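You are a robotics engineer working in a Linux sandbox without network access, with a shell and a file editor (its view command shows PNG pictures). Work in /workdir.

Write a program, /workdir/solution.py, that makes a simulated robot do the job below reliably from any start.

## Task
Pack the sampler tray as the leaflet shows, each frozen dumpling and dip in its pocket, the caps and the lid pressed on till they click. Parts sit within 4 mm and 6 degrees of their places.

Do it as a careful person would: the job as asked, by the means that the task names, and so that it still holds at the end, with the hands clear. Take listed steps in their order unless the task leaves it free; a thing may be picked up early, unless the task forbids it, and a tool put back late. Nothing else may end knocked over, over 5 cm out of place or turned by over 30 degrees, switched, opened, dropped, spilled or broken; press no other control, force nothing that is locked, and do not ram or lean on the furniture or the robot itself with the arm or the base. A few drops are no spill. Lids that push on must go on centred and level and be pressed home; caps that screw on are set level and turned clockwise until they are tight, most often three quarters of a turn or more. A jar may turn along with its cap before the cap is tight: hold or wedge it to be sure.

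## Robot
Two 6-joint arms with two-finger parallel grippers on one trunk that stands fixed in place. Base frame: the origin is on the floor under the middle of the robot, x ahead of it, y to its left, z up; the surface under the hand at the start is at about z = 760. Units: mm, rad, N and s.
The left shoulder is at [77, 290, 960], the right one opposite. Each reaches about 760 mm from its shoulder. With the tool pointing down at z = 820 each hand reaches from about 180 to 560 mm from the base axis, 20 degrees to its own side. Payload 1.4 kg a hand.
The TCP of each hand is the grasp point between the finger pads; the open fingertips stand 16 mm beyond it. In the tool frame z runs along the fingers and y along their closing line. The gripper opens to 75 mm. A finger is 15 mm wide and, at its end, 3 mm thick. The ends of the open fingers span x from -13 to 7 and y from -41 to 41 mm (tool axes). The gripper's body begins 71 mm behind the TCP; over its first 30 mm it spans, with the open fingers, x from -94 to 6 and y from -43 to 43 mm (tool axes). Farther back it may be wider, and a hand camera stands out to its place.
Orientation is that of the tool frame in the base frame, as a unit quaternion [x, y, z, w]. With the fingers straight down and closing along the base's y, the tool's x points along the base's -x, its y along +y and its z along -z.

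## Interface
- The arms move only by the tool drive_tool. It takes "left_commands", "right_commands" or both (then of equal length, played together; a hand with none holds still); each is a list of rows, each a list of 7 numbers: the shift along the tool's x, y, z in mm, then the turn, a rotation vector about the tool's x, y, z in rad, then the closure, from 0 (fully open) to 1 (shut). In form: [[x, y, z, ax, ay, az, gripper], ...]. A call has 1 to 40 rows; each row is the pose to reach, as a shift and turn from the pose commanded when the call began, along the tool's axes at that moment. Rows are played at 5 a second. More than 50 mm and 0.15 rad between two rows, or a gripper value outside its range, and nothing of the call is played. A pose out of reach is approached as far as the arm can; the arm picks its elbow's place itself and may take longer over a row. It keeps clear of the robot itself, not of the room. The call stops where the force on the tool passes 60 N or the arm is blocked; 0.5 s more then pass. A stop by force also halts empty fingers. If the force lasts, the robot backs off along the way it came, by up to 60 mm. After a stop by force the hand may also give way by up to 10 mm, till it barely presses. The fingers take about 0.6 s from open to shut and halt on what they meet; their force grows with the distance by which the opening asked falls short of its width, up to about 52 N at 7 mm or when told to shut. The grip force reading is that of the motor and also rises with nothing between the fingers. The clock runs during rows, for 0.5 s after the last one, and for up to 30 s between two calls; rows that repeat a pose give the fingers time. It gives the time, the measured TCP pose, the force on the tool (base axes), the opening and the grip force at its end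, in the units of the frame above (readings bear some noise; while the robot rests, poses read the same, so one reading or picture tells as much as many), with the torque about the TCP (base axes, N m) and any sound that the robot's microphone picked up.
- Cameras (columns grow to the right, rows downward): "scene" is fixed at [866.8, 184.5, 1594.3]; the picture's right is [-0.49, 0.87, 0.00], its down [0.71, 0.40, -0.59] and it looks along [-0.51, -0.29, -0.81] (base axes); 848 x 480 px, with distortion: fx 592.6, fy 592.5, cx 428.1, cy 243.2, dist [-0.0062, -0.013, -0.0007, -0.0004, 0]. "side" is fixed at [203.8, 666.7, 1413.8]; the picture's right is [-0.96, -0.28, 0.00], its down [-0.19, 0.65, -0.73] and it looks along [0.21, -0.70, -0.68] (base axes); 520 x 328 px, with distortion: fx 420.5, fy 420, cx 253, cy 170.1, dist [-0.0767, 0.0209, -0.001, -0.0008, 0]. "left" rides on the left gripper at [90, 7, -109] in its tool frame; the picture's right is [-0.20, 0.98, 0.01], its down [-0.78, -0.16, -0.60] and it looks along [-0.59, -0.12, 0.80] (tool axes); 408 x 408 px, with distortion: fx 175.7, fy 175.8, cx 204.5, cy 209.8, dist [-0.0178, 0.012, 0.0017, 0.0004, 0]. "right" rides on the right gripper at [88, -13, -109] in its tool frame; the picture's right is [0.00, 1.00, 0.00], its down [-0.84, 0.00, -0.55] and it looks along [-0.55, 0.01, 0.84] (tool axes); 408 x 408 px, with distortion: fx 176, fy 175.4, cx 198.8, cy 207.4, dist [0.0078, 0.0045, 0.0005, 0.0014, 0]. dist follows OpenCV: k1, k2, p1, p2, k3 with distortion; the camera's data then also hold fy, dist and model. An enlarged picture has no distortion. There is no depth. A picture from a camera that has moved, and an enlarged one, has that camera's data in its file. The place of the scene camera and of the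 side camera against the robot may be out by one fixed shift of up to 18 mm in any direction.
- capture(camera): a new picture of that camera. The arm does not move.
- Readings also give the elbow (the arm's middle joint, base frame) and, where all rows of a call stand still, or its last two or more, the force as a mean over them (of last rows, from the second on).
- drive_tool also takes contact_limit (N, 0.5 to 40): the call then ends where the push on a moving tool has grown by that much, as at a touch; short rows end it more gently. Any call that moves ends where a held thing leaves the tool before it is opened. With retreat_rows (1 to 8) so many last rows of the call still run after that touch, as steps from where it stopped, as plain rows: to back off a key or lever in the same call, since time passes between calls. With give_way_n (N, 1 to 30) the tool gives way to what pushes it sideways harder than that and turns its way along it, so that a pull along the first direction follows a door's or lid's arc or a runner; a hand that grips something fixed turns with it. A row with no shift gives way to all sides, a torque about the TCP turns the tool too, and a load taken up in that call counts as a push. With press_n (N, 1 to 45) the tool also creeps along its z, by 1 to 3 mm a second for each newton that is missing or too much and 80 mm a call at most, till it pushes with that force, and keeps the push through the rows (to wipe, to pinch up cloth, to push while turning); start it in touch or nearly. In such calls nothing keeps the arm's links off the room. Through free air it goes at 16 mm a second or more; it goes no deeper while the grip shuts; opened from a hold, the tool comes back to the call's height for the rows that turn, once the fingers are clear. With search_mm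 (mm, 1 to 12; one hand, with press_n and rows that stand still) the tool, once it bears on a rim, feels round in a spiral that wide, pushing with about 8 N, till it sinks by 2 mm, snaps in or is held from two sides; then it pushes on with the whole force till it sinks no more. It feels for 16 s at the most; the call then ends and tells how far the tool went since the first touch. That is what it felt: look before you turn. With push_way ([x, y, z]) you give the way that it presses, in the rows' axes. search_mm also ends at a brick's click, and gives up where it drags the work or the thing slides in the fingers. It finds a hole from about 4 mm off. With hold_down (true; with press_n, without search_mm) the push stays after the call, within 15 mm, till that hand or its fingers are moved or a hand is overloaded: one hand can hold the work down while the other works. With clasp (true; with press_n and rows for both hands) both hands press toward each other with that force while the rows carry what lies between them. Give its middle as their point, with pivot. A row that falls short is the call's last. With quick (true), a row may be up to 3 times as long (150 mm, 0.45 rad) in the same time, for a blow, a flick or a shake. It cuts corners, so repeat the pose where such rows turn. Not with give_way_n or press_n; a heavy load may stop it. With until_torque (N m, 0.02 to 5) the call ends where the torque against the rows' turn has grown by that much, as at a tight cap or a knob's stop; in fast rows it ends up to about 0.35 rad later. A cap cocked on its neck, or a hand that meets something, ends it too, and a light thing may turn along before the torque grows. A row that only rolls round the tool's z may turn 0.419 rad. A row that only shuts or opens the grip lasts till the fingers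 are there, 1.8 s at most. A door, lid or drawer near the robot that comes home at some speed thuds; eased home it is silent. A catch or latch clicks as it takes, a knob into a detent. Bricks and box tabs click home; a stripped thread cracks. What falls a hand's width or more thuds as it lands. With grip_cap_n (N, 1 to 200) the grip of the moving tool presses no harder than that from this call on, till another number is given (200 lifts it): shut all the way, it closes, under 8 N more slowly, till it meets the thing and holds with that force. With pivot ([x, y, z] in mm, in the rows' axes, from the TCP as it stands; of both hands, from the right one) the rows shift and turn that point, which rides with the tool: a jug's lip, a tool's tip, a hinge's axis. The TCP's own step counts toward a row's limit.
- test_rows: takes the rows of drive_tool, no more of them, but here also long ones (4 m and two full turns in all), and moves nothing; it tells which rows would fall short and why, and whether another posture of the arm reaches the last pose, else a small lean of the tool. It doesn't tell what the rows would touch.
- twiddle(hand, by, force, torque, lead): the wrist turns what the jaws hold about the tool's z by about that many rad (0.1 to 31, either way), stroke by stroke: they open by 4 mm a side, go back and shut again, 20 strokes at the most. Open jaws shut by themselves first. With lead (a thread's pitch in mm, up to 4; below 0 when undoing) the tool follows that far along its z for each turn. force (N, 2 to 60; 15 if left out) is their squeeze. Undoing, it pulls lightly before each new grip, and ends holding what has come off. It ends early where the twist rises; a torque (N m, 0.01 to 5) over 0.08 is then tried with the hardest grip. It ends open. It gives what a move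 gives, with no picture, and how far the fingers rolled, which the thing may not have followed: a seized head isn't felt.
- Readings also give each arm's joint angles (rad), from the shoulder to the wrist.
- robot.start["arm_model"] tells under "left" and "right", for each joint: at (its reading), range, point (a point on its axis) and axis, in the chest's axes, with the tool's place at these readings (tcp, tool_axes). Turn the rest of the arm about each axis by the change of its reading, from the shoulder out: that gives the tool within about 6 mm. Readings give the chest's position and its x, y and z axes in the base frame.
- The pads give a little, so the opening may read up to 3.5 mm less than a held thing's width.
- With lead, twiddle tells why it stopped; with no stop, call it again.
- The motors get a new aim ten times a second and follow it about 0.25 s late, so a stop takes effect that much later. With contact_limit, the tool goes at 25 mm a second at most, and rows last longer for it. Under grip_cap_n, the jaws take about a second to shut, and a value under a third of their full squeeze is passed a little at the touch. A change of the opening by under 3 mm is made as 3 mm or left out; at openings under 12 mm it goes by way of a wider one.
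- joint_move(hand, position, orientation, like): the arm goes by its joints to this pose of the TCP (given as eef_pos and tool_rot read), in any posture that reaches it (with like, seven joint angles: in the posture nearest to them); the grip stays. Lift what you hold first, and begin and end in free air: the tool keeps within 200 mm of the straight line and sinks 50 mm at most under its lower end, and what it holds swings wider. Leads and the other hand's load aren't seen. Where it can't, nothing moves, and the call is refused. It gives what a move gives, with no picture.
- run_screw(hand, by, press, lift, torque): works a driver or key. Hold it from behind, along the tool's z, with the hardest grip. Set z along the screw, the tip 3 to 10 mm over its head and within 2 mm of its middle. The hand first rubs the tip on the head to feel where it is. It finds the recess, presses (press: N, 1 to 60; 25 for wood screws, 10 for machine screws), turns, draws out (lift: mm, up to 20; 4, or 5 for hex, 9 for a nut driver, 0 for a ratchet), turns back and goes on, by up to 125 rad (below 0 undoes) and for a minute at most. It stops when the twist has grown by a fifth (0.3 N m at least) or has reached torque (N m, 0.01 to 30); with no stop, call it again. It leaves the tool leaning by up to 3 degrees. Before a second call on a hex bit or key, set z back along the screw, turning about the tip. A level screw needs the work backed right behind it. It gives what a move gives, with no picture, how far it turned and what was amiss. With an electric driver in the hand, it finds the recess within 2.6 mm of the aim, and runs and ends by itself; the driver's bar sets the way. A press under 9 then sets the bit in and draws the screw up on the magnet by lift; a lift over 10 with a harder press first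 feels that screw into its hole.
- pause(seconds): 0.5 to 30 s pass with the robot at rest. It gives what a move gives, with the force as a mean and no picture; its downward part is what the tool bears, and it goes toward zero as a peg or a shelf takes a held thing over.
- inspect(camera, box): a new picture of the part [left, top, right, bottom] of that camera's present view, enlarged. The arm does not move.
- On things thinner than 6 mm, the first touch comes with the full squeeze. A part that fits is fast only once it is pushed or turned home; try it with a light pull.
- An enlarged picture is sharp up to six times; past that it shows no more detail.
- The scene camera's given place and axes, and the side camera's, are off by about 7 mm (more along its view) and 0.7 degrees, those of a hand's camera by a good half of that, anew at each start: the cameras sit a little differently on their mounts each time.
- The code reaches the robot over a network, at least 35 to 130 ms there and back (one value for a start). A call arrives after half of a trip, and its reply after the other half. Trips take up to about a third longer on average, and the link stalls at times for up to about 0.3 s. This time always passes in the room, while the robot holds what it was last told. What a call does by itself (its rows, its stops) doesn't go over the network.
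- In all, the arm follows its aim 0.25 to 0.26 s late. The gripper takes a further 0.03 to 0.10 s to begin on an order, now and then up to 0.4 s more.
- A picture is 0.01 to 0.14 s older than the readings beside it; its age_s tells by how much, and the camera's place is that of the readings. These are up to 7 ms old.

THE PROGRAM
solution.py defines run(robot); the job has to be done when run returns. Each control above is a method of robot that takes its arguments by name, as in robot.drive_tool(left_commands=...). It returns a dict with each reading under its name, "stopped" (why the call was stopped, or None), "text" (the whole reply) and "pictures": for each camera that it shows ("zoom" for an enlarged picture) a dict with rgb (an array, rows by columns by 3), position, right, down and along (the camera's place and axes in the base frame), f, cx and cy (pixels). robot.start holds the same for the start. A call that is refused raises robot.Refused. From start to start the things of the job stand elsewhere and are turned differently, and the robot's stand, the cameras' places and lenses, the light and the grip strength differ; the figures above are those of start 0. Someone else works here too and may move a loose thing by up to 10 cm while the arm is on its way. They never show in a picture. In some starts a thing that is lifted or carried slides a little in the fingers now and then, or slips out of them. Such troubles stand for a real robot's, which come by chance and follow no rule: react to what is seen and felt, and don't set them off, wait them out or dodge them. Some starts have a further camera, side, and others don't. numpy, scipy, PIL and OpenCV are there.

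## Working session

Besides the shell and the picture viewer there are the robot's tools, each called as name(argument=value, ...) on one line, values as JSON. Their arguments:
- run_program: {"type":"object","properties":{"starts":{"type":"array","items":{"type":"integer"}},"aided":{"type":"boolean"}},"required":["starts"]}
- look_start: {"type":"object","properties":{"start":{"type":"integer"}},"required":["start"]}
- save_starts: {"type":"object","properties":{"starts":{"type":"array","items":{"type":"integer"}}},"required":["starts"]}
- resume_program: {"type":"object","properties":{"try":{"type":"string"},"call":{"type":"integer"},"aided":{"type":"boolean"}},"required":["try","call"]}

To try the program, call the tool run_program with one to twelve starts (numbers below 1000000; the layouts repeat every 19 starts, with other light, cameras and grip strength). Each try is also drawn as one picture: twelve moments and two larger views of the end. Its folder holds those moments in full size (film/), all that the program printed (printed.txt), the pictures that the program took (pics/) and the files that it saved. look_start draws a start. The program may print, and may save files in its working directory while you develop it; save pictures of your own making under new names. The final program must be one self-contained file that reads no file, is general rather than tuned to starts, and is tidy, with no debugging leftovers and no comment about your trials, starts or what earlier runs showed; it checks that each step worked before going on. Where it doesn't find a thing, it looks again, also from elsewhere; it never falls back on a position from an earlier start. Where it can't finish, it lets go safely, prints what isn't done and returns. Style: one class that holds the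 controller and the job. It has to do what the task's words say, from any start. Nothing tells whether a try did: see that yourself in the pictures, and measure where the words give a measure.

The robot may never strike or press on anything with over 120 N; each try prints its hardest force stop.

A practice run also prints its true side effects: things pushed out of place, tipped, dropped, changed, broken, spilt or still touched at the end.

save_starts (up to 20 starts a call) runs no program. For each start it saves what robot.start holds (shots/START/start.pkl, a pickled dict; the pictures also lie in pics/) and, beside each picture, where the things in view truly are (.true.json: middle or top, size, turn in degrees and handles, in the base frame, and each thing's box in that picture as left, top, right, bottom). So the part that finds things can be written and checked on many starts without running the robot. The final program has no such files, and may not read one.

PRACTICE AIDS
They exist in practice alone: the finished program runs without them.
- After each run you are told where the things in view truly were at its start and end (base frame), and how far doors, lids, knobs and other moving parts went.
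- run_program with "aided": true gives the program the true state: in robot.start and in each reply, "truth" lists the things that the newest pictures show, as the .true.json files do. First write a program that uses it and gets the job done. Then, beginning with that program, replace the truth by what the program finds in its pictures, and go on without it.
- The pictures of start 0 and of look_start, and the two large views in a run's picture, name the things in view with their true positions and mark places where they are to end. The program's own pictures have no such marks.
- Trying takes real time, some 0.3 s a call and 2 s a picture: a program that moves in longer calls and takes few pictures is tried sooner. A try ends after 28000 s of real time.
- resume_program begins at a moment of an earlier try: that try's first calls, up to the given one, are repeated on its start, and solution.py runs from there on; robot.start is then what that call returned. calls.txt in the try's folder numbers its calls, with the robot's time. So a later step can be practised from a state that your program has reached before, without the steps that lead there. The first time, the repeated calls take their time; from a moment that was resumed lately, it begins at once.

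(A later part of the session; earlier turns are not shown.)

```bash
cd /workdir && cat src/c_sight.py
```

```text
class Packer:
    """The controller and the job."""

    def __init__(self, robot):
        self.robot = robot
        self.random, self.clicks, self.setbacks = np.random.default_rng(0), 0, 0
        self.lenses = {name: self.as_view(picture) for name, picture in robot.start["pictures"].items()}
        self.arms = {hand: SimpleNamespace(q=None, way=np.zeros(6), closure=0.0, load=None) for hand in SIDE}
        self.take_readings(robot.start)
        for hand, arm in self.arms.items():
            arm.aim, arm.lags = link_poses(hand, arm.q)[-1], np.array([-DEAD_BAND, DEAD_BAND])
            arm.mount = np.linalg.solve(arm.aim, self.lenses[hand].eye)
        self.state = np.r_[500, -120, 772, 0, 1, np.zeros(54)]
        joints = np.array([0.8, 0.8, 0.8, 3.5, 2, 4] + [0.01, 0.08, 0.15, 0.6, 0.6, 0.01] + [0.12] * 6) * DEG
        errors = np.diag(np.r_[joints, [3.5] * 3, [0.4 * DEG] * 3, 2, 4, 2])
        errors[24:, 3] = 14, 0, -2.7  # the TCP is read far better than the wrist's pitch
        self.spread = block_diag(np.diag([300, 300, 12, 3, 0.03]) ** 2, errors @ errors.T, errors @ errors.T)
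        self.prior, self.sightings = (self.state, self.spread), []
        self.things, self.slots, self.leaflet, self.busy = [], [], shift(5000), "left"
        self.steel, self.worktop, self.last_seen = None, None, self.state[:3]

    def take_readings(self, reply):
        """Note where the arms are; the finely read TCP sharpens the coarsely read joints."""
        self.reply = reply
        self.clicks += any(sound in str(reply.get("heard")) for sound in ("snap", "click"))
        weights = np.array([10, 10, 10, 1000, 1000, 1000])
        for hand, arm in self.arms.items():
            q = np.delete(reply[hand + "_joint angles"], 2)
            read = nudge(np.r_[reply[hand + "_eef_pos"], Rotation.from_quat(reply[hand + "_tool_rot"]).as_rotvec()])
            miss = step_between(link_poses(hand, q)[-1], read) * weights
            rates = arm_jacobian(hand, q) * weights[:, None]
            q = q + np.linalg.solve(rates.T @ rates + 2500 ** 2 * np.eye(6), rates.T @ miss)
            if arm.q is not None:
                arm.way = np.clip(arm.way + (q - arm.q) / 0.0025, -1, 1)
            arm.q, arm.gap = q, reply[hand + "_finger_gap"]
            if arm.load:
                arm.load.pose = self.true_tool(hand) @ arm.hold

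    # Calibration

    def true_tool(self, hand, q=None, way=None, state=None, torques=None):
        """Where the tool really is at these joint readings (by default, at the present ones)."""
        if q is None:
            q, way = self.arms[hand].q, self.arms[hand].way
        errors = (self.state if state is None else state)[ARM_STATE[hand]]
        torques = weight_torques(hand, q) if torques is None else torques
        return shift(*errors[24:]) @ link_poses(hand, q + errors[:6] + errors[6:12] * torques + errors[12:18] * way)[-1]

    def true_mount(self, hand, state):
        return nudge(state[ARM_STATE[hand]][18:24]) @ self.arms[hand].mount

    def tray_pose(self, state=None):
        state = self.state if state is None else state
        return shift(*state[:3]) @ turn(2, state[3])

    @property
    def scale(self):
        return self.state[4]

    @property
    def table(self):
        return self.state[2] - TRAY_HEIGHT * self.scale

    def tray_miss(self, view, seen, scale):
        """The step from the tray as seen in a view's axes to the tray as calibrated, and its Jacobian."""
        torques = weight_torques(view.hand, view.q)

        def miss(state):
            eye = self.true_tool(view.hand, view.q, view.way, state, torques) @ self.true_mount(view.hand, state)
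            expected = np.linalg.solve(eye, self.tray_pose(state))
            expected[:3, 3] *= scale / state[4]
            return step_between(seen, expected)

        used = np.eye(len(self.state))[np.r_[0:5, ARM_STATE[view.hand]]]
        return miss(self.state), slopes(lambda step: miss(self.state + step @ used), np.zeros(len(used))) @ used

    @staticmethod
    def wobble(rates):
        """The spread of a sighting that no calibration explains."""
        arm = np.r_[np.array([0.04, 0.04, 0.05, 0.1, 0.1, 0.1]) * DEG, np.zeros(12), [0.2] * 3, np.zeros(6)]
        return rates * np.r_[np.zeros(5), arm, arm] ** 2 @ rates.T

    def calibrate(self):
        """Fit the state to the sightings of the tray."""
        mean, spread = self.prior
        for _ in range(5):
            stiffness = np.linalg.inv(spread)
            pull = stiffness @ (self.state - mean)
            for sighting in self.sightings:
                miss, rates = self.tray_miss(sighting, sighting.seen, sighting.scale)
                soften = rates.T @ np.linalg.inv(np.eye(6) + sighting.fit.stiffness @ self.wobble(rates))
                stiffness += soften @ sighting.fit.stiffness @ rates
                pull += soften @ (sighting.fit.stiffness @ miss + sighting.fit.pull)
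            self.spread = np.linalg.inv(stiffness)
            self.state = self.state - self.spread @ pull
            if pull @ self.spread @ pull < 1:
                break

    def loosen_tray(self, distance):
        """Keep what is calibrated, but allow that the tray has since moved by about this much."""
        self.spread = self.spread + np.diag(np.r_[1, 1, 0, 0.006, np.zeros(55)] * distance) ** 2
        self.prior, self.sightings = (self.state, self.spread), []

    # Pictures

    @staticmethod
    def as_view(picture):
        eye = shift(*picture["position"])
        eye[:3, :3] = Rotation.from_matrix(np.c_[picture["right"], picture["down"], picture["along"]]).as_matrix()
        return SimpleNamespace(rgb=blur(np.float32(picture["rgb"]), 0.7), eye=eye, f=picture["f"], hand=None,
                               centre=np.array([picture["cx"], picture["cy"]]), guides={})

    def lens(self, camera):
        """The whole field of a camera from where it is now."""
        lens = self.lenses[camera]
        if camera in SIDE:
            lens.eye = self.true_tool(camera) @ self.true_mount(camera, self.state)
        return lens

    def look(self, camera, points, margin=8):
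        """An enlarged picture of the part of a camera's field that holds these points."""
        lens = self.lens(camera)
        size = np.array(lens.rgb.shape[1::-1])
        limit = size * (1, 0.7 if camera in SIDE else 1)
        pixels = project(lens, points)
        low = np.clip(pixels.min(0) - margin, 0, limit - 70)
        high = np.clip(pixels.max(0) + margin, low + 70, limit)
        reply = self.robot.inspect(camera=camera, box=[int(edge) for edge in (*low, *high)])
        return self.develop(camera, reply["pictures"]["zoom"])

    def develop(self, camera, picture):
        view = self.as_view(picture)
        view.clear = np.ones(view.rgb.shape[:2], np.float32)
        view.tints = self.tints(view.rgb, self.neutral(view.rgb, self.neutral(self.lenses[camera].rgb)))
        if camera in SIDE:
            arm = self.arms[camera]
            view.hand, view.q, view.way, view.eye = camera, arm.q, arm.way, self.lens(camera).eye
            view = self.without(view, [carry(self.true_tool(camera), block) for block in hand_blocks(arm.gap)])
        return view

    @staticmethod
    def without(view, clouds):
        """The view with everything behind these convex clouds blanked."""
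        clear = view.clear.copy()
        for cloud in clouds:
            hull = cv2.convexHull(np.int32(np.clip(project(view, cloud), -9000, 9000)))
            cv2.fillConvexPoly(clear, hull, 0)
            cv2.polylines(clear, [hull], True, 0, int(2 + view.f / 70))
        return SimpleNamespace(**{**vars(view), "clear": clear})

    @staticmethod
    def tints(rgb, neutral):
        """Colours as points in a plane: the direction is the hue, the length the saturation."""
        balanced = rgb / np.float32(neutral)
        return balanced @ np.float32([[1, 0], [-0.5, 0.866], [-0.5, -0.866]]) / (balanced.mean(-1, keepdims=True) + 8)

    def neutral(self, rgb, guess=None):
        """The colour that grey has in a picture."""
        colours = rgb[::4, ::4].reshape(-1, 3)
        usable = (colours.min(1) > 30) & (colours.max(1) < 245)
        if guess is not None:
            usable &= np.linalg.norm(self.tints(colours, guess), axis=1) < 0.22
        colours = np.r_[colours[usable], [np.ones(3) if guess is None else guess]]
        return np.median(colours / colours.mean(1, keepdims=True), axis=0)

    @staticmethod
    def guide(view, colour):
        """A picture of how much each pixel is of a colour; it falls across a thing's outline."""
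        if colour not in view.guides:
            bright = np.log(view.rgb.mean(2) + 8)
            if colour == "grey":
                guide = bright
            else:
                hue, strength = COLOURS[colour]
                along, across = np.moveaxis(view.tints @ np.float32(turn(2, hue * DEG)[:2, :2]), -1, 0)
                if colour == "white":
                    guide = 4 * np.clip(along, -0.1, 0.12) + 0.7 * bright - 3 * np.clip(np.hypot(along, across) - 0.2, 0, 0.3)
                else:
                    guide = 1.5 * np.tanh(np.maximum(along - np.abs(across), 0) / strength)
            view.guides[colour] = guide
        return view.guides[colour]

    # Finding outlines

    def tray_outline(self, eye):
        points, tangents, walls, slants = TRAY_EDGES
        rays = eye - points * self.scale
        seen = (rays * walls).sum(1) > slants[:, 0] * rays[:, 2]
        return points[seen] * self.scale, tangents[seen]

    def filling_outline(self, eye):
        """The outlines of the packed dumplings and caps, which show through the lid better than the tray does."""
        outlines = [silhouette(carry(slot.lies, slot.kind.cloud * self.scale), eye, 24) for slot in self.slots
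                    if slot.lies is not None and slot.kind.name in ("dumpling", "cap")]
        return tuple(np.hstack(outlines))

    def tray_points(self):
        return carry(self.tray_pose(), corners(np.linspace(-125, 125, 7), np.linspace(-75, 75, 5), [0]) * self.scale)

    def tray_silhouette(self, eye):
        points, tangents = silhouette(corners((-125, 125), (-74, 74), (-3, -TRAY_HEIGHT)) * self.scale, eye)
        return points, -tangents

    @staticmethod
    def draw(view, outline, pose):
        """An outline's points, their pixels, and the directions in which the guide should fall there."""
        local = np.linalg.solve(view.eye, pose)
        eye = -local[:3, 3] @ local[:3, :3]
        points, tangents = outline(eye)
        normals = unit(np.cross(points - eye, tangents) @ local[:2, :3].T)
        return points, project(view, carry(pose, points)), normals

    def hunt(self, view, colour, outline, poses, height, span, grain):
        """Slide the outlines of nearby poses over the table; returns (score, pose) of the best places."""
        drawn = []
        for pose in poses:
            _, pixels, normals = self.draw(view, outline, pose)
            spots = cast(view, np.r_[project(view, [pose[:3, 3]]), pixels], height)[:, :2]
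            along = cast(view, pixels + normals[:, ::-1] * (1, -1), height)[:, :2] - spots[1:]
            drawn.append((np.int32(np.round((spots[1:] - spots[0]) / grain)), unit(along[:, ::-1] * (1, -1))))
        steps, radius = int(span / grain), min(max(np.abs(spots).max() for spots, _ in drawn), 100)
        ticks = np.arange(-steps - radius, steps + radius + 1) * grain
        middle = cast(view, project(view, [poses[0][:3, 3]]), height)[0]
        grid = project(view, middle + np.stack(np.broadcast_arrays(ticks[:, None], ticks, 0), -1))
        detail = 0.4 * grain * view.f / np.linalg.norm(middle - view.eye[:3, 3])
        fall = -np.stack(np.gradient(sample(blur(self.guide(view, colour), detail), grid)), -1)
        fall *= cv2.erode(np.float32(sample(view.clear, grid) > 0.99), np.ones((3, 3)))[..., None]
        fall = fall / (np.linalg.norm(fall, axis=2, keepdims=True) + (0.015 if colour == "white" else 0.05))
        if colour == "white":
            fall, drawn = either_way(fall), [(spots, either_way(normals)) for spots, normals in drawn]
        fall = blur(fall, 0.7)
        windows = sliding_window_view(fall, (2 * steps + 1,) * 2, axis=(0, 1))
        scores = np.array([np.tensordot(np.float32(normals), windows[tuple(np.clip(spots + radius, 0, 2 * radius).T)], 2)
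                           / len(spots) for spots, normals in drawn])
        best, found = scores.max(0), []
        for i, j in np.argwhere((best == cv2.dilate(best, np.ones((9, 9)))) & (best > 0.02)):
            pose = poses[scores[:, i, j].argmax()].copy()
            pose[:3, 3] = cast(view, grid[None, i + radius, j + radius], pose[2, 3])[0]
            found.append((best[i, j], pose))
        return found

    @staticmethod
    def pick_apart(found, distance, count):
        """The poses of the best finds that lie at least this far from each other."""
        kept = []
        for _, pose in sorted(found, key=lambda find: -find[0]):
            if all(np.linalg.norm(pose[:2, 3] - other[:2, 3]) >= distance for other in kept):
                kept.append(pose)
        return kept[:count]

    def trace(self, view, colour, pixels, normals, reach):
        """The likeliest edge within reach along each normal, and how distinct it is (0 to 1)."""
        def fall(values, width):
            return (np.roll(values, width, 1) - np.roll(values, -width, 1))[:, 6:-6]

        offsets = np.arange(-int(2 * reach) - 7, int(2 * reach) + 8) / 2
        lines = pixels[:, None] + offsets[:, None] * normals[:, None]
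        lines = lines[:, :, None] + np.array([[-1.5], [0], [1.5]]) * (normals[:, ::-1] * (1, -1))[:, None, None]
        rgb = sample(view.rgb, lines).mean(2)
        change = np.linalg.norm(fall(rgb, 1), axis=2)
        merit = np.clip(fall(sample(self.guide(view, colour), lines).mean(2), 2), 0, 0.45)
        if colour != "grey":
            near, far = fall(np.log(rgb + 8), 2), fall(np.log(rgb + 8), 6)
            sharp = np.clip(6 * (unit(near) * (near - far / 3)).sum(2), 0, 0.2)
            merit = sharp * (1 + 3 * merit)
        before, after = np.roll(change, 1, 1), np.roll(change, -1, 1)
        merit *= (change > before) & (change >= after) & (sample(view.clear, lines).min(2)[:, 6:-6] > 0.99)
        merit *= np.exp(-0.5 * (offsets[6:-6] / reach) ** 2) * (np.abs(offsets[6:-6]) <= reach)
        best = np.arange(len(pixels)), merit.argmax(1)
        bend = np.maximum(2 * change[best] - before[best] - after[best], 1e-6)
        offset = offsets[6:-6][best[1]] + 0.25 * np.clip((after[best] - before[best]) / bend, -1, 1)
        return pixels + offset[:, None] * normals, np.clip(merit[best] / 0.14, 0, 1) ** 2

    def align(self, view, colour, outline, start, spread, slack):
        """Move a pose, within its spread, till its outline lies on edges no more than slack mm away."""
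        step, spring = np.zeros(6), np.linalg.inv(spread)
        fit = SimpleNamespace(pose=start, support=0.0, shown=0.0, surprise=0.0)
        zoom = view.f / np.linalg.norm(start[:3, 3] - view.eye[:3, 3])
        for reach in np.geomspace(max(3, slack * zoom), max(2.5, 1.4 * zoom), 6):
            points, pixels, normals = self.draw(view, outline, fit.pose)
            shown = sample(view.clear, pixels[:, None] + [[-3], [3]] * normals[:, None]).min(1) > 0.99
            if shown.sum() < 12:
                return fit
            points, normals = points[shown], normals[shown]
            edges, weights = self.trace(view, colour, pixels[shown], normals, reach)
            for _ in range(5):
                fit.pose = start @ nudge(step)
                local = np.linalg.solve(view.eye, fit.pose)
                seen = carry(local, points)
                flat = seen[:, :2] / seen[:, 2:]
                miss = ((view.f * flat + view.centre - edges) * normals).sum(1)
                lever = view.f / seen[:, 2:] * np.c_[normals, -(normals * flat).sum(1)] @ local[:3, :3]
                rates = np.c_[lever, np.cross(points, lever)]
                trusted = rates.T * weights ** 2 / (1 + (5 * miss / reach) ** 2)
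                fit.stiffness, fit.pull = trusted @ rates, trusted @ miss
                step = step - np.linalg.solve(fit.stiffness + spring, fit.pull + spring @ step)
        fit.support = np.mean((np.abs(miss) < reach / 2.5) & (weights > 0.3))
        fit.shown, fit.surprise = shown.mean(), np.sqrt(step @ spring @ step)
        return fit

    def scatter(self, pose, spread, count):
        """A pose and random ones around it."""
        steps = self.random.standard_normal((count, 6)) @ np.linalg.cholesky(spread).T
        return [pose] + [pose @ nudge(step * (0, 0, 1, 1, 1, 1)) for step in steps]

    def fit_fingers(self, view, tool):
        """The best fit for the open fingers round the tool's expected pose."""
        spread = np.diag([4, 4, 4] + [0.4 * DEG] * 3) ** 2
        view.clear[:] = 1
        return max((self.align(view, "grey", line_outline(FINGERS), tool @ shift(*step), spread, 6)
                    for step in corners((0, -7, 7), (0, -6, 6), [0])), key=lambda fit: fit.support)

    def tray_spread(self, view):
        """How far the tray may appear in a view from where the calibration expects it."""
        _, rates = self.tray_miss(view, np.linalg.solve(view.eye, self.tray_pose()), self.scale)
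        return rates @ self.spread @ rates.T + self.wobble(rates)

    def search_tray(self, view):
        """Look for the tray anywhere in a view; on success the state holds its place."""
        spread = np.diag([15, 15, 15, 3 * DEG, 3 * DEG, 4 * DEG]) ** 2
        height, found, fits = self.state[2], [], []
        for x, y in product(range(340, 700, 120), range(-380, 240, 120)):
            poses = [pose for yaw in np.arange(0, 180, 6) * DEG
                     for pose in self.scatter(shift(x, y, height) @ turn(2, yaw), spread, 3)]
            if sample(view.clear, project(view, carry(poses[0], corners((-60, 60), (-60, 60), [0])))).any():
                found += self.hunt(view, "grey", self.tray_silhouette, poses, height, 66, 6)
        for rough, flip in product(self.pick_apart(found, 25, 4), (0, np.pi)):
            poses = self.scatter(rough @ turn(2, flip), spread, 100)
            for pose in self.pick_apart(self.hunt(view, "grey", self.tray_outline, poses, height, 25, 2.5), 5, 1):
                fits.append(self.align(view, "grey", self.tray_outline, pose, spread * 4, 6))
        best = max(fits, key=lambda fit: fit.support * (fit.shown > 0.6), default=None)
        if best is None or best.support < 0.7 or best.shown < 0.6:
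            return False
        self.state = np.r_[best.pose[:2, 3], height, heading(best.pose), self.state[4:]]
        self.loosen_tray(100)
        self.add_sighting(view, best)
        return True

    def sight_tray(self, view):
        """Fit the tray near its expected place and, if it shows well, calibrate on it."""
        expected, spread = self.tray_pose(), self.tray_spread(view)
        if any(part.kind is LID and np.linalg.norm(part.pose[:2, 3] - expected[:2, 3]) < 60 for part in self.everything()):
            outline, hiding = self.filling_outline, [part for part in self.everything() if part.kind is LID]
        else:
            outline, hiding = self.tray_outline, self.everything()
        clouds = [carry(part.pose, (part.kind.body if part.kind is CAP else part.kind.cloud) * self.scale) for part in hiding]
        view = self.without(view, clouds)
        fit = self.align(view, "grey", outline, expected, spread * 4, 5)
        if fit.support < 0.8:
            poses = self.scatter(expected, spread * 1.5, 150)
            span = np.clip(3 * np.sqrt(spread[0, 0] + spread[1, 1]), 15, 110)
            for pose in self.pick_apart(self.hunt(view, "grey", outline, poses, self.state[2], span, 2.5), 5, 3):
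                fit = max(fit, self.align(view, "grey", outline, pose, spread * 4, 6), key=lambda fit: fit.support)
        step = step_between(expected, fit.pose)
        fit.surprise = np.sqrt(step @ np.linalg.solve(spread, step))
        self.spy_fit("tray", view, outline, fit, expected)
        if fit.support < 0.6 or fit.shown < 0.12 or fit.surprise > 8:
            return False
        self.add_sighting(view, fit)
        return True

    def add_sighting(self, view, fit):
        seen = np.linalg.solve(view.eye, fit.pose)
        self.sightings.append(SimpleNamespace(hand=view.hand, q=view.q, way=view.way, seen=seen, scale=self.scale, fit=fit))
        self.calibrate()
        seen = seen.copy()
        seen[:3, 3] *= self.scale / self.sightings[-1].scale
        view.eye[:] = self.tray_pose() @ np.linalg.inv(seen)
```

```bash
cd /workdir && cat src/d_parts.py src/e_motion.py
```

```text
    # Finding parts

    def everything(self):
        """The loose parts and the packed ones."""
        return self.things + [SimpleNamespace(kind=slot.kind, colour=slot.colour, pose=self.tray_pose() @ slot.lies)
                              for slot in self.slots if slot.lies is not None]

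    def outline_of(self, kind):
        return lambda eye: silhouette(kind.cloud * self.scale, eye)

    def body_of(self, kind, pose):
        return carry(pose, kind.body * self.scale)

    @staticmethod
    def colour_at(view, pixels, names):
        """The one of these colours that most of the pixels have, or None."""
        tints = sample(view.tints, pixels)[sample(view.clear, pixels) > 0.99] @ (1, 1j)
        hues, strengths = np.array(list(COLOURS.values())).T
        nearest = 1 + np.abs(np.angle(tints[:, None] / np.exp(1j * hues[1:] * DEG))).argmin(1)
        votes = np.bincount(nearest * (np.abs(tints) > 0.45 * strengths[nearest]), minlength=len(COLOURS))
        count, name = max((count, name) for count, name in zip(votes, COLOURS) if name in names)
        return name if count > max(len(pixels) / 5, len(tints) / 3) else None

    def over_tray(self, pose, margin=0):
        place = np.linalg.solve(self.tray_pose(), pose)[:2, 3]
        return (np.abs(place) < np.array([125.5, 74.8]) * self.scale + margin).all()

    def measure(self, view, part, pose, spread):
        """Fit a part's outline near a pose; it has no support unless the colour within is the part's."""
        spread = np.array(spread) * (1, 1, 1, DEG, DEG, DEG if part.kind.turns == 2 else 1e-5)
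        outline = self.outline_of(part.kind)
        fit = self.align(view, part.colour, outline, pose, np.diag(spread ** 2), 3)
        _, pixels, _ = self.draw(view, outline, fit.pose)
        inside, around = (pixels.mean(0) + (pixels - pixels.mean(0)) * np.resize(reach, (len(pixels), 1))
                          for reach in ([0.3, 0.55, 0.8], [1.2, 1.4]))
        fit.support *= fit.shown > 0.3 and self.colour_at(view, inside, COLOURS) == part.colour
        if part.colour == "white" and self.over_tray(fit.pose) and fit.pose[2, 3] < self.state[2] + 5:
            fit.support *= np.median(sample(view.rgb, inside)) > 1.6 * np.percentile(sample(view.rgb, around), 40)
        return fit

    def comb(self, view, colour, outline, places, yaws, rise, span, grain):
        """Hunt for an outline, in these turns, round each of the places that a view shows."""
        found = []
        for place in places:
            if sample(view.clear, project(view, place + corners((-span, 0, span), (-span, 0, span), [rise]))).any():
                found += self.hunt(view, colour, outline, shift(*place) @ turn(2, yaws), place[2] + rise, span, grain)
        return found

    def refind(self, view, part, pose, spread=(8, 8, 3, 0.3, 0.3, 15)):
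        """The best fit for a part that may lie a little off the given pose, with the score of the hunt for it."""
        yaws = np.array([0, -7, 7, -14, 14] if part.kind.turns == 2 else [0]) * DEG
        found = self.hunt(view, part.colour, self.outline_of(part.kind), pose @ turn(2, yaws),
                          pose[2, 3] + part.kind.waist, 13, 1.2)
        fits = [self.measure(view, part, start, spread) for start in [pose] + self.pick_apart(found, 2, 2)]
        best = max(fits, key=lambda fit: fit.support)
        best.score = max((score for score, _ in found), default=0)
        return best

    def locate(self, hand, part, pose):
        """Check a find from two more sides; its pose, or None if it doesn't hold up."""
        fits = []
        for side in (1, -1):
            view = self.face(hand, self.body_of(part.kind, pose), pose[:3, 3] + (-60, 90 * side, 210), 14)
            fits.append(self.refind(view, part, pose))
            if fits[-1].support < 0.6 or np.mean([fit.support + fit.score for fit in fits]) < 1.2 + 0.08 * len(fits):
                return None
        return shift(*np.mean([fit.pose[:3, 3] for fit in fits], axis=0)) @ turn(2, heading(fits[-1].pose))

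    def missing(self):
        """One open slot for each sort of part of which too few are known."""
        def count(parts, like):
            return sum(part.kind is like.kind and part.colour == like.colour for part in parts)

        wanted = [slot for slot in self.slots if slot.lies is None]
        return list({(slot.kind.name, slot.colour): slot for slot in wanted
                     if count(self.things, slot) < count(wanted, slot)}.values())

    def gather(self, view, part, cells):
        """Note the parts of one sort that a view shows round these places, as long as any are missing."""
        kind = part.kind
        feet = cells + (0, 0, STEEL_FLOOR * (kind is DUMPLING))
        yaws = np.arange(0, 180, 10 if kind.turns == 2 else 180) * DEG
        found = self.comb(view, part.colour, self.outline_of(kind), feet, yaws, kind.waist, 0.62 * CELL, 1.5)
        for pose in self.pick_apart([find for find in found if find[0] > LIKELY], 15, 6):
            fit = self.refind(view, part, pose)
            others = [other.pose[:2, 3] for other in self.everything() if other.colour == part.colour]
            new = all(np.linalg.norm(other - fit.pose[:2, 3]) > 20 for other in others)
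            needed = any(slot.kind is kind and slot.colour == part.colour for slot in self.missing())
            if new and needed and fit.support + fit.score > 1.25 and fit.shown > 0.6:
                pose = self.locate(view.hand, part, pose)
                if pose is not None:
                    self.things.append(SimpleNamespace(kind=kind, colour=part.colour, pose=pose))

    def survey(self, near, width):
        """Look the table over in squares so many cells wide, outward from a place, till no part is missing."""
        steps = (np.arange(width) - (width - 1) / 2) * CELL
        squares = []
        for middle in near + corners(*[np.arange(-7, 8) * width * CELL] * 2, [self.table - near[2]]):
            cells = middle + corners(steps, steps, [0])
            x, y, _ = cells.T
            usable = (x > 150) & (np.abs(y) < 720) & (np.hypot(x - 60, np.abs(y) - 300) < 690)
            usable &= self.room(cells, self.leaflet_solid()) > -4
            squares += [cells[usable]] * int(usable.any())
        place = near
        while squares and self.missing():
            squares.sort(key=lambda cells: np.linalg.norm(cells.mean(0) - near) + 0.8 * np.linalg.norm(cells.mean(0) - place))
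            cells = squares.pop(0)
            place = cells.mean(0)
            hand = self.busy if place[1] * SIDE[self.busy] > -70 else OTHER[self.busy]
            field = (cells[:, None] + corners((-65, 65), (-65, 65), (0, 45))).reshape(-1, 3)
            view = self.face(hand, field, place + (-70, 0, 200 + 45 * width))
            for part in self.missing():
                self.gather(view, part, cells)

    def search(self):
        """Survey the table again and again, from where a part was last seen, till none is missing."""
        for width in (3, 2, 2, 3, 2):
            self.survey(self.last_seen + self.random.uniform(-20, 20, 3), width)
        if self.missing():
            raise RuntimeError("not found: " + ", ".join(f"{slot.colour} {slot.kind.name}" for slot in self.missing()))

    # The leaflet

    def fit_leaflet(self, view, places, yaws):
        """Find the leaflet by its panel FROM ABOVE, round these places; False if it doesn't show."""
        spread = np.diag([30, 30, 30, 0.06, 0.06, 0.3]) ** 2
        found = self.comb(view, "grey", leaflet_outline(LEAFLET_FIGURES[:1]), places, yaws, 40, 73, 3)
        for pose, first in product(self.pick_apart(found, 10, 16), (1, 2)):
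            for figures in (first, 2, 4):
                fit = self.align(view, "grey", leaflet_outline(LEAFLET_FIGURES[:figures]), pose, spread, 12)
                pose = fit.pose
            if fit.support > 0.8 and fit.shown > 0.6:
                self.leaflet = pose
                return True
        return False

    def find_leaflet(self, hand):
        for y, yaw in product((130, 250, 0), (0, 0.5, -0.5)):
            self.travel(hand, hand_pose((360, y * SIDE[hand], 1000), yaw, 0.85))
            view = self.look(hand, carry(self.lens(hand).eye, corners((-90, 90), (-110, 40), [100])))
            if self.fit_leaflet(view, corners(range(420, 900, 130), range(-500, 560, 130), [self.table]),
                                np.arange(-52, 53, 4) * DEG):
                return
        raise RuntimeError("the leaflet was not found")

    def read_colours(self, hand, spots, names):
        """Which of these colours the leaflet shows at each spot."""
        patches = [carry(self.leaflet, on_leaflet(spot + corners(range(-5, 6), range(-3, 4), [0])[:, :2])) for spot in spots]
        view = self.look(hand, np.vstack(patches), 14)
        return [self.colour_at(view, project(view, patch), names) for patch in patches]

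    def read_leaflet(self, hand):
        """List the slots in the order of the leaflet's steps, each with the colour that it shows there."""
        doughs, dips = ["white", "green", "purple"], ["red", "yellow"]
        for _ in range(6):
            eye = carry(self.leaflet, (-230, 110, 240)) + self.random.normal(0, 25, 3)
            view = self.face(hand, carry(self.leaflet, on_leaflet(np.vstack(LEAFLET_FIGURES + [STEP_ICONS]))), eye, 20)
            if not self.fit_leaflet(view, [self.leaflet[:3, 3]], heading(self.leaflet) + np.arange(-9, 10, 3) * DEG):
                continue
            steps = [self.read_colours(hand, [icon], doughs + dips)[0] for icon in STEP_ICONS]
            plan = self.read_colours(hand, PLAN_MIDDLE + PLAN_SCALE * LONG_POCKETS, doughs)
            slots = []
            for step, icon in zip(steps, STEP_ICONS):
                if step in dips:
                    pots = self.read_colours(hand, icon + DRAWN_POTS, dips)
                    slots += [(POT, colour, (*at, -POCKET_DEPTH)) for colour, at in zip(pots, ROUND_POCKETS)]
                slots += [(DUMPLING, colour, (*at, -POCKET_DEPTH)) for colour, at in zip(plan, LONG_POCKETS) if colour == step]
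            self.note("leaflet", steps, [c for _, c, _ in slots], plan, self.leaflet[:3, 3] - (0, 0, self.table))
            if sorted(str(colour) for _, colour, _ in slots) == sorted(3 * doughs + dips):
                slots += [(CAP, "white", (*at, CAP_SEAT)) for at in ROUND_POCKETS] + [(LID, "teal", (0, 0, LID_SEAT))]
                self.slots = [SimpleNamespace(kind=kind, colour=colour, place=np.array(place), lies=None, clicked=False)
                              for kind, colour, place in slots]
                return
        raise RuntimeError("the leaflet could not be read")

    # Moving

    def readings_for(self, hand, tool):
        """The joint readings at which the tool really has this pose, or each of a stack of poses."""
        errors = self.state[ARM_STATE[hand]]
        q = joints_for(hand, shift(*-errors[24:]) @ tool) - errors[:6]
        return q - errors[6:12] * weight_torques(hand, q if q.ndim == 1 else self.arms[hand].q)

    def play(self, hand, aims, **options):
        """Send the tool through these commanded poses; False if something stopped it."""
        arm, poses = self.arms[hand], []
        for aim in aims:
            start = poses[-1] if poses else arm.aim
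            step = step_between(start, aim)
            parts = int(max(np.linalg.norm(step[:3]) / 48, np.linalg.norm(step[3:]) / 0.145)) + 1
            poses += [start @ nudge(step * (part + 1) / parts) for part in range(parts)]
        for first in range(0, len(poses), 40):
            rows = [[*step_between(arm.aim, pose).tolist(), arm.closure] for pose in poses[first:first + 40]]
            self.take_readings(self.robot.drive_tool(**{hand + "_commands": rows}, **options))
            arm.aim = poses[first:first + 40][-1]
            if self.reply["stopped"]:
                arm.aim = link_poses(hand, arm.q)[-1]
                return False
        return True

    def follow(self, hand, path, learn=0.12):
        """Go through joint readings in free air, leading each joint by the lag that its friction causes."""
        arm, aims, ways = self.arms[hand], [], np.zeros(6)
        for before, q in zip([arm.q, *path], path):
            ways = np.where(np.abs(q - before) > 2e-4, np.sign(q - before), ways)
            aims.append(q + arm.lags.mean(0) + ways * (arm.lags[1] - arm.lags[0]) / 2)
        if not self.play(hand, [link_poses(hand, q)[-1] for q in aims + aims[-1:]]):
            return False
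        arm.lags += learn * (aims[-1] - arm.q - arm.lags) * [ways < 0, ways > 0]
        arm.lags = np.clip(arm.lags, -3 * DEAD_BAND, 3 * DEAD_BAND)
        return True

    def slide(self, hand, tool, pace=12.0, learn=0.12):
        """Move the tool in a straight line, pace mm a row."""
        start = self.true_tool(hand)
        step = step_between(start, tool)
        rows = int(max(np.linalg.norm(step[:3]) / pace, np.linalg.norm(step[3:]) / 0.08)) + 1
        path = [self.readings_for(hand, start @ nudge(step * (row + 1) / rows)) for row in range(rows)]
        return self.follow(hand, [q for q in path if np.isfinite(q).all()] or [self.arms[hand].q], learn)

    def settle(self, hand, tool, tolerance, tries=7):
        """Bring the tool within tolerance (mm sideways and in height, degrees of tilt and yaw) with few joints.

        False if it can't even get near.
        """
        arm = self.arms[hand]
        lags = arm.lags.copy()
        weigh = block_diag(tool[:3, :3], tool[:3, :3] / DEG) / np.array(tolerance)[[0, 0, 1, 2, 2, 3], None]
        for _ in range(tries):
            miss = weigh @ step_between(self.true_tool(hand), tool)
            if miss @ miss < 1:
                break
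            rates, choices = weigh @ arm_jacobian(hand, arm.q), []
            for used in list(product((0, 1), repeat=6))[1:]:
                change = np.linalg.lstsq(rates * used, miss, rcond=None)[0] * used
                choices.append((np.sum((miss - rates @ change) ** 2) + np.sum((rates * used * JOINT_JERK) ** 2), change))
            self.follow(hand, [arm.q + min(choices, key=lambda choice: choice[0])[1]], learn=0.55)
        arm.lags += 0.8 * (lags - arm.lags)
        return np.linalg.norm(step_between(self.true_tool(hand), tool) / (6, 6, 6, 0.08, 0.08, 0.08)) < 1

    def set_fingers(self, hand, gap, **options):
        arm = self.arms[hand]
        arm.closure = float(np.clip(1 - gap / 75, 0, 1))
        self.play(hand, [arm.aim] * 3, **options)

    def reachable(self, hand, tools):
        q = self.readings_for(hand, tools)
        return ((q > JOINT_MIN) & (q < JOINT_MAX)).all(-1)

    def raised(self, hand, tool, height):
        """The pose this far above another, tipped outward where the arm would be too short."""
        hinge = unit(np.cross(tool[:3, 3] - (60, 300 * SIDE[hand], 0), (0, 0, 1))) @ tool[:3, :3]
        for angle in np.arange(0, 45, 1.5) * DEG:
            pose = shift(z=height) @ tool @ nudge(np.r_[0, 0, 0, angle * hinge])
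            q = self.readings_for(hand, pose)
            if q[2] > JOINT_MIN[2] - 0.1 and q[3] < JOINT_MAX[3] + 0.04:
                break
        return pose

    def rise(self, hand):
        """Lift the hand straight up till fingers and load are above the small parts."""
        tool, load = self.true_tool(hand), self.arms[hand].load
        lowest = load.pose[2, 3] if load else tool[2, 3] - 16
        tops = [pose[2, 3] + size[2] for pose, size in self.part_solids(load) if np.linalg.norm(pose[:2, 3] - tool[:2, 3]) < 60]
        height = max(tops + [self.table + 40]) + 16 - lowest
        if height > 3:
            self.slide(hand, self.raised(hand, tool, height), learn=0)

    def travel(self, hand, tool):
        """Take the tool to a pose by as low a way as keeps the hand and its load clear of everything."""
        if hand != self.busy:
            self.park(self.busy)
        arm, start, routes, self.busy = self.arms[hand], self.true_tool(hand), [], hand
        points = np.vstack(hand_points(max(arm.gap, 75 * (1 - arm.closure))))
        if arm.load:
            points = np.r_[points, self.body_of(arm.load.kind, arm.hold)]
        step, goal = step_between(start, tool), self.readings_for(hand, tool)
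        rows = int(max(np.linalg.norm(step[:3]) / 36, np.linalg.norm(step[3:]) / 0.12, np.abs(goal - arm.q).max() / 0.14)) + 2
        tools = np.array([self.true_tool(hand, q, 0) for q in np.linspace(arm.q, goal, rows)])
        for draw, level in product((0, 70, 140), (0, 85, 105, 130, 170)):
            tools[:, :3, 3] = np.linspace(start[:3, 3], tool[:3, 3], rows)
            tools[:, 0, 3] -= draw * np.sin(np.linspace(0, np.pi, rows))
            route = np.array([self.raised(hand, pose, max(0, self.table + level - pose[2, 3])) for pose in tools])
            routes.append((self.room(carry(route, points), self.solids(arm.load)).min(), route))
            if routes[-1][0] > 13:
                break
        route = max(routes, key=lambda route: int(route[0] / 3))[1]
        route = [route[0]] * int(route[0, 2, 3] > start[2, 3] + 5) + [*route] + [route[-1]] * int(route[-1, 2, 3] > tool[2, 3] + 5)
        self.follow(hand, [self.readings_for(hand, pose) for pose in route] + [goal])

    def park(self, hand):
        self.rise(hand)
        self.travel(hand, hand_pose((230, 450 * SIDE[hand], 1000), 0.1 * SIDE[hand], 0.25))

    def face(self, hand, points, eye, margin=8, ease=30):
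        """Bring a hand's camera near a place from which it sees these points, and take their picture."""
        arm, random, count = self.arms[hand], self.random, 1500
        swing = np.arctan2(eye[1] - 300 * SIDE[hand], eye[0] + 60)
        tools = hand_pose((0, 0, 0), swing + random.uniform(-1.3, 1.3, count), random.uniform(-0.2, 1.1, count),
                          random.uniform(-0.3, 0.3, count))
        strays = random.standard_normal((count, 3)) * random.choice((3, 15, 40, 90), (count, 1))
        tools[:, :3, 3] = eye + strays - tools[:, :3, :3] @ arm.mount[:3, 3]
        local = carry(np.linalg.inv(tools @ arm.mount), points)
        seen = (np.abs(local[..., 0]) < local[..., 2]) & (np.abs(local[..., 1] + 0.48 * local[..., 2]) < 0.55 * local[..., 2])
        rays = (eye + strays)[:, None] - points
        seen &= points[:, 0] + rays[..., 0] * (845 - points[:, 2]) / np.maximum(rays[..., 2], 50) > 155  # past the plate's edge
        costs = np.linalg.norm(strays, axis=1) + 500 * (1 - seen.mean(1))
        costs += ease * np.abs(self.readings_for(hand, tools) - arm.q).max(1)
        usable = self.reachable(hand, tools) & (tools[:, 0, 3] > 230) & (tools[:, 2, 3] > self.table + 85)
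        body, solids = np.vstack(hand_points(75)), self.solids(arm.load)
        if not arm.load:
            arm.closure = 0.0
        for tool in tools[usable][np.argsort(costs[usable])]:
            if self.room(carry(tool, body), solids).min() > 30:
                self.travel(hand, tool)
                break
        return self.look(hand, points, margin)

    # Planning

    def leaflet_solid(self):
        """The leaflet with its stand; far away as long as it isn't known."""
        return [(self.leaflet @ turn(1, LEAFLET_LEAN) @ shift(195, 128, -100), (200, 205, 390))]

    def part_solids(self, apart):
        return [(part.pose, np.array(part.kind.size) * self.scale) for part in self.everything() if part is not apart]

    def solids(self, apart=None):
        """Pose and size of all that stands in the way, apart from one thing."""
        tray = self.tray_pose() @ shift(z=-TRAY_HEIGHT * self.scale), np.array([125.5, 74.8, TRAY_HEIGHT]) * self.scale
        return [tray] + self.part_solids(apart) + self.leaflet_solid() + ROBOT_BODY

    @staticmethod
    def room(points, solids):
        """How far each point is from the nearest of these solids."""
        room = np.full(points.shape[:-1], np.inf)
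        for pose, (half_x, half_y, height) in solids:
            x, y, z = np.moveaxis((points - pose[:3, 3]) @ pose[:3, :3], -1, 0)
            radius = half_y if half_y < 30 else 5
            beside = np.hypot(np.maximum(np.abs(x) - half_x + radius, 0), np.maximum(np.abs(y) - half_y + radius, 0))
            room = np.minimum(room, np.maximum(beside - radius, z - height))
        return room

    def strain(self, hand, tools, gap, apart, rise=20):
        """How hard each of these tool poses is to reach and how cramped it is; inf where it can't be done."""
        usable = self.reachable(hand, tools) & self.reachable(hand, shift(z=rise) @ tools)
        q, solids = self.readings_for(hand, tools)[usable], self.solids(apart)
        fingers, rest = (carry(tools[usable], points) for points in hand_points(gap))
        near = np.minimum(self.room(rest, solids), rest[..., 2] - self.table).min(-1)
        strain = np.full(usable.shape, np.inf)
        strain[usable] = ((q[:, 5] / 2.4) ** 4 + (0.55 / q[:, 2]) ** 4 + np.maximum(1 - near / 14, 0) ** 2 * 8
                          + np.maximum(1 - self.room(fingers, solids).min(-1) / 2.5, 0) ** 2 / 4)
        return strain

    def grasps(self, kind):
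        """The ways to hold a part: the tool's pose in its frame, the width gripped and how awkward that is."""
        grasps = []
        leans = range(-24, 25, 3) if kind is DUMPLING else [0]
        for (yaw, width), pitch, lean in product(kind.widths.items(), range(-18, 49, 6), leans):
            tool = hand_pose((0, 0, kind.waist * self.scale), yaw * DEG, pitch * DEG, lean * DEG) @ shift(z=-16)
            spare = carry(tool, hand_points(width)[0])[:, 2].min() - kind.low * self.scale
            grasps.append(SimpleNamespace(tool=tool @ shift(z=max(3.5, spare / -tool[2, 2])), width=width * self.scale,
                                          cost=((pitch - 5) / 28) ** 2 + (lean / 9) ** 2 + yaw / 120))
        return grasps

    def free_spots(self, thing):
        """Random poses at which a part can be laid aside: where the dumplings stood, or on the table well away."""
        count, random = 4000, self.random
        poses = shift(random.uniform(230, 640, count), random.uniform(-500, 300, count), self.table)
        poses = poses @ turn(2, random.uniform(0, np.pi, count))
        bodies = self.body_of(thing.kind, poses)
        feet = self.body_of(thing.kind, poses @ np.diag([0.6, 0.6, 0, 1]))[..., :2]
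        on_steel = (self.steel.find_simplex(feet) >= 0).all(1) & (thing.kind is not LID)
        on_table = (self.worktop.find_simplex(feet) >= 0).all(1)
        on_table &= np.linalg.norm(bodies[..., :2] - (self.steel.min_bound + self.steel.max_bound) / 2, axis=2).min(1) > 185
        poses[on_steel, 2, 3] += STEEL_FLOOR * self.scale
        return poses[(on_steel | on_table) & (self.room(bodies, self.solids(thing)).min(1) > 12)][:80]

    def best_moves(self, thing, starts, ends):
        """The easiest move of a part with one grip, from each start to each end; one of the two is a single pose.

        After setbacks chance has a say, so that a grip that fails isn't tried for ever.
        """
        kind, grasps = thing.kind, self.grasps(thing.kind)
        if len(starts) + len(ends) > 2:
            grasps = [grasp for grasp in grasps if grasp.cost < 6]
        turns = turn(2, np.arange(kind.turns) * 2 * np.pi / kind.turns)
        tools, options = turns[:, None] @ np.array([grasp.tool for grasp in grasps]), []
        for hand in SIDE:
            take, put = np.broadcast_arrays(*(self.strain(hand, poses[:, None, None] @ tools, grasps[0].width + 11, thing,
                                                          kind.size[2] / 2) for poses in (starts, ends)))
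            take = take + self.random.uniform(0, 1, take.shape[1:]) ** 0.2 * 2 * max(self.setbacks - 1, 0)
            costs = take.min(1) + put.min(1) + [grasp.cost for grasp in grasps]
            options.append([SimpleNamespace(cost=costs[i, g], hand=hand, grasp=grasps[g], thing=thing,
                                            take=turns[take[i, :, g].argmin()], put=turns[put[i, :, g].argmin()])
                            for i, g in enumerate(costs.argmin(1))])
        return [min(pair, key=lambda move: move.cost) for pair in zip(*options)]

    def plan(self, slot):
        """The next move for a slot: a fitting part goes into it, or first to a spot from where that is easier."""
        seat = self.seat(slot)
        things = [thing for thing in self.things if thing.kind is slot.kind and thing.colour == slot.colour]
        things = [thing for thing in things if self.over_tray(thing.pose)] or things
        move = min((self.best_moves(thing, thing.pose[None], seat[None])[0] for thing in things),
                   key=lambda move: (move.cost, move.thing.pose[1, 3]))
        move.slot = slot
        if move.cost > 3:
            spots = self.free_spots(move.thing)
            legs = self.best_moves(move.thing, move.thing.pose[None], spots), self.best_moves(move.thing, spots, seat[None])
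            for spot, first, second in zip(spots, *legs):
                first.cost, first.slot, first.spot = first.cost + second.cost + 2, None, spot
                move = min(move, first, key=lambda option: option.cost)
        if not np.isfinite(move.cost):
            raise RuntimeError(f"a {slot.colour} {slot.kind.name} or its place is out of reach")
        return move

    def seat(self, slot):
        return self.tray_pose() @ shift(*slot.place * self.scale)
```

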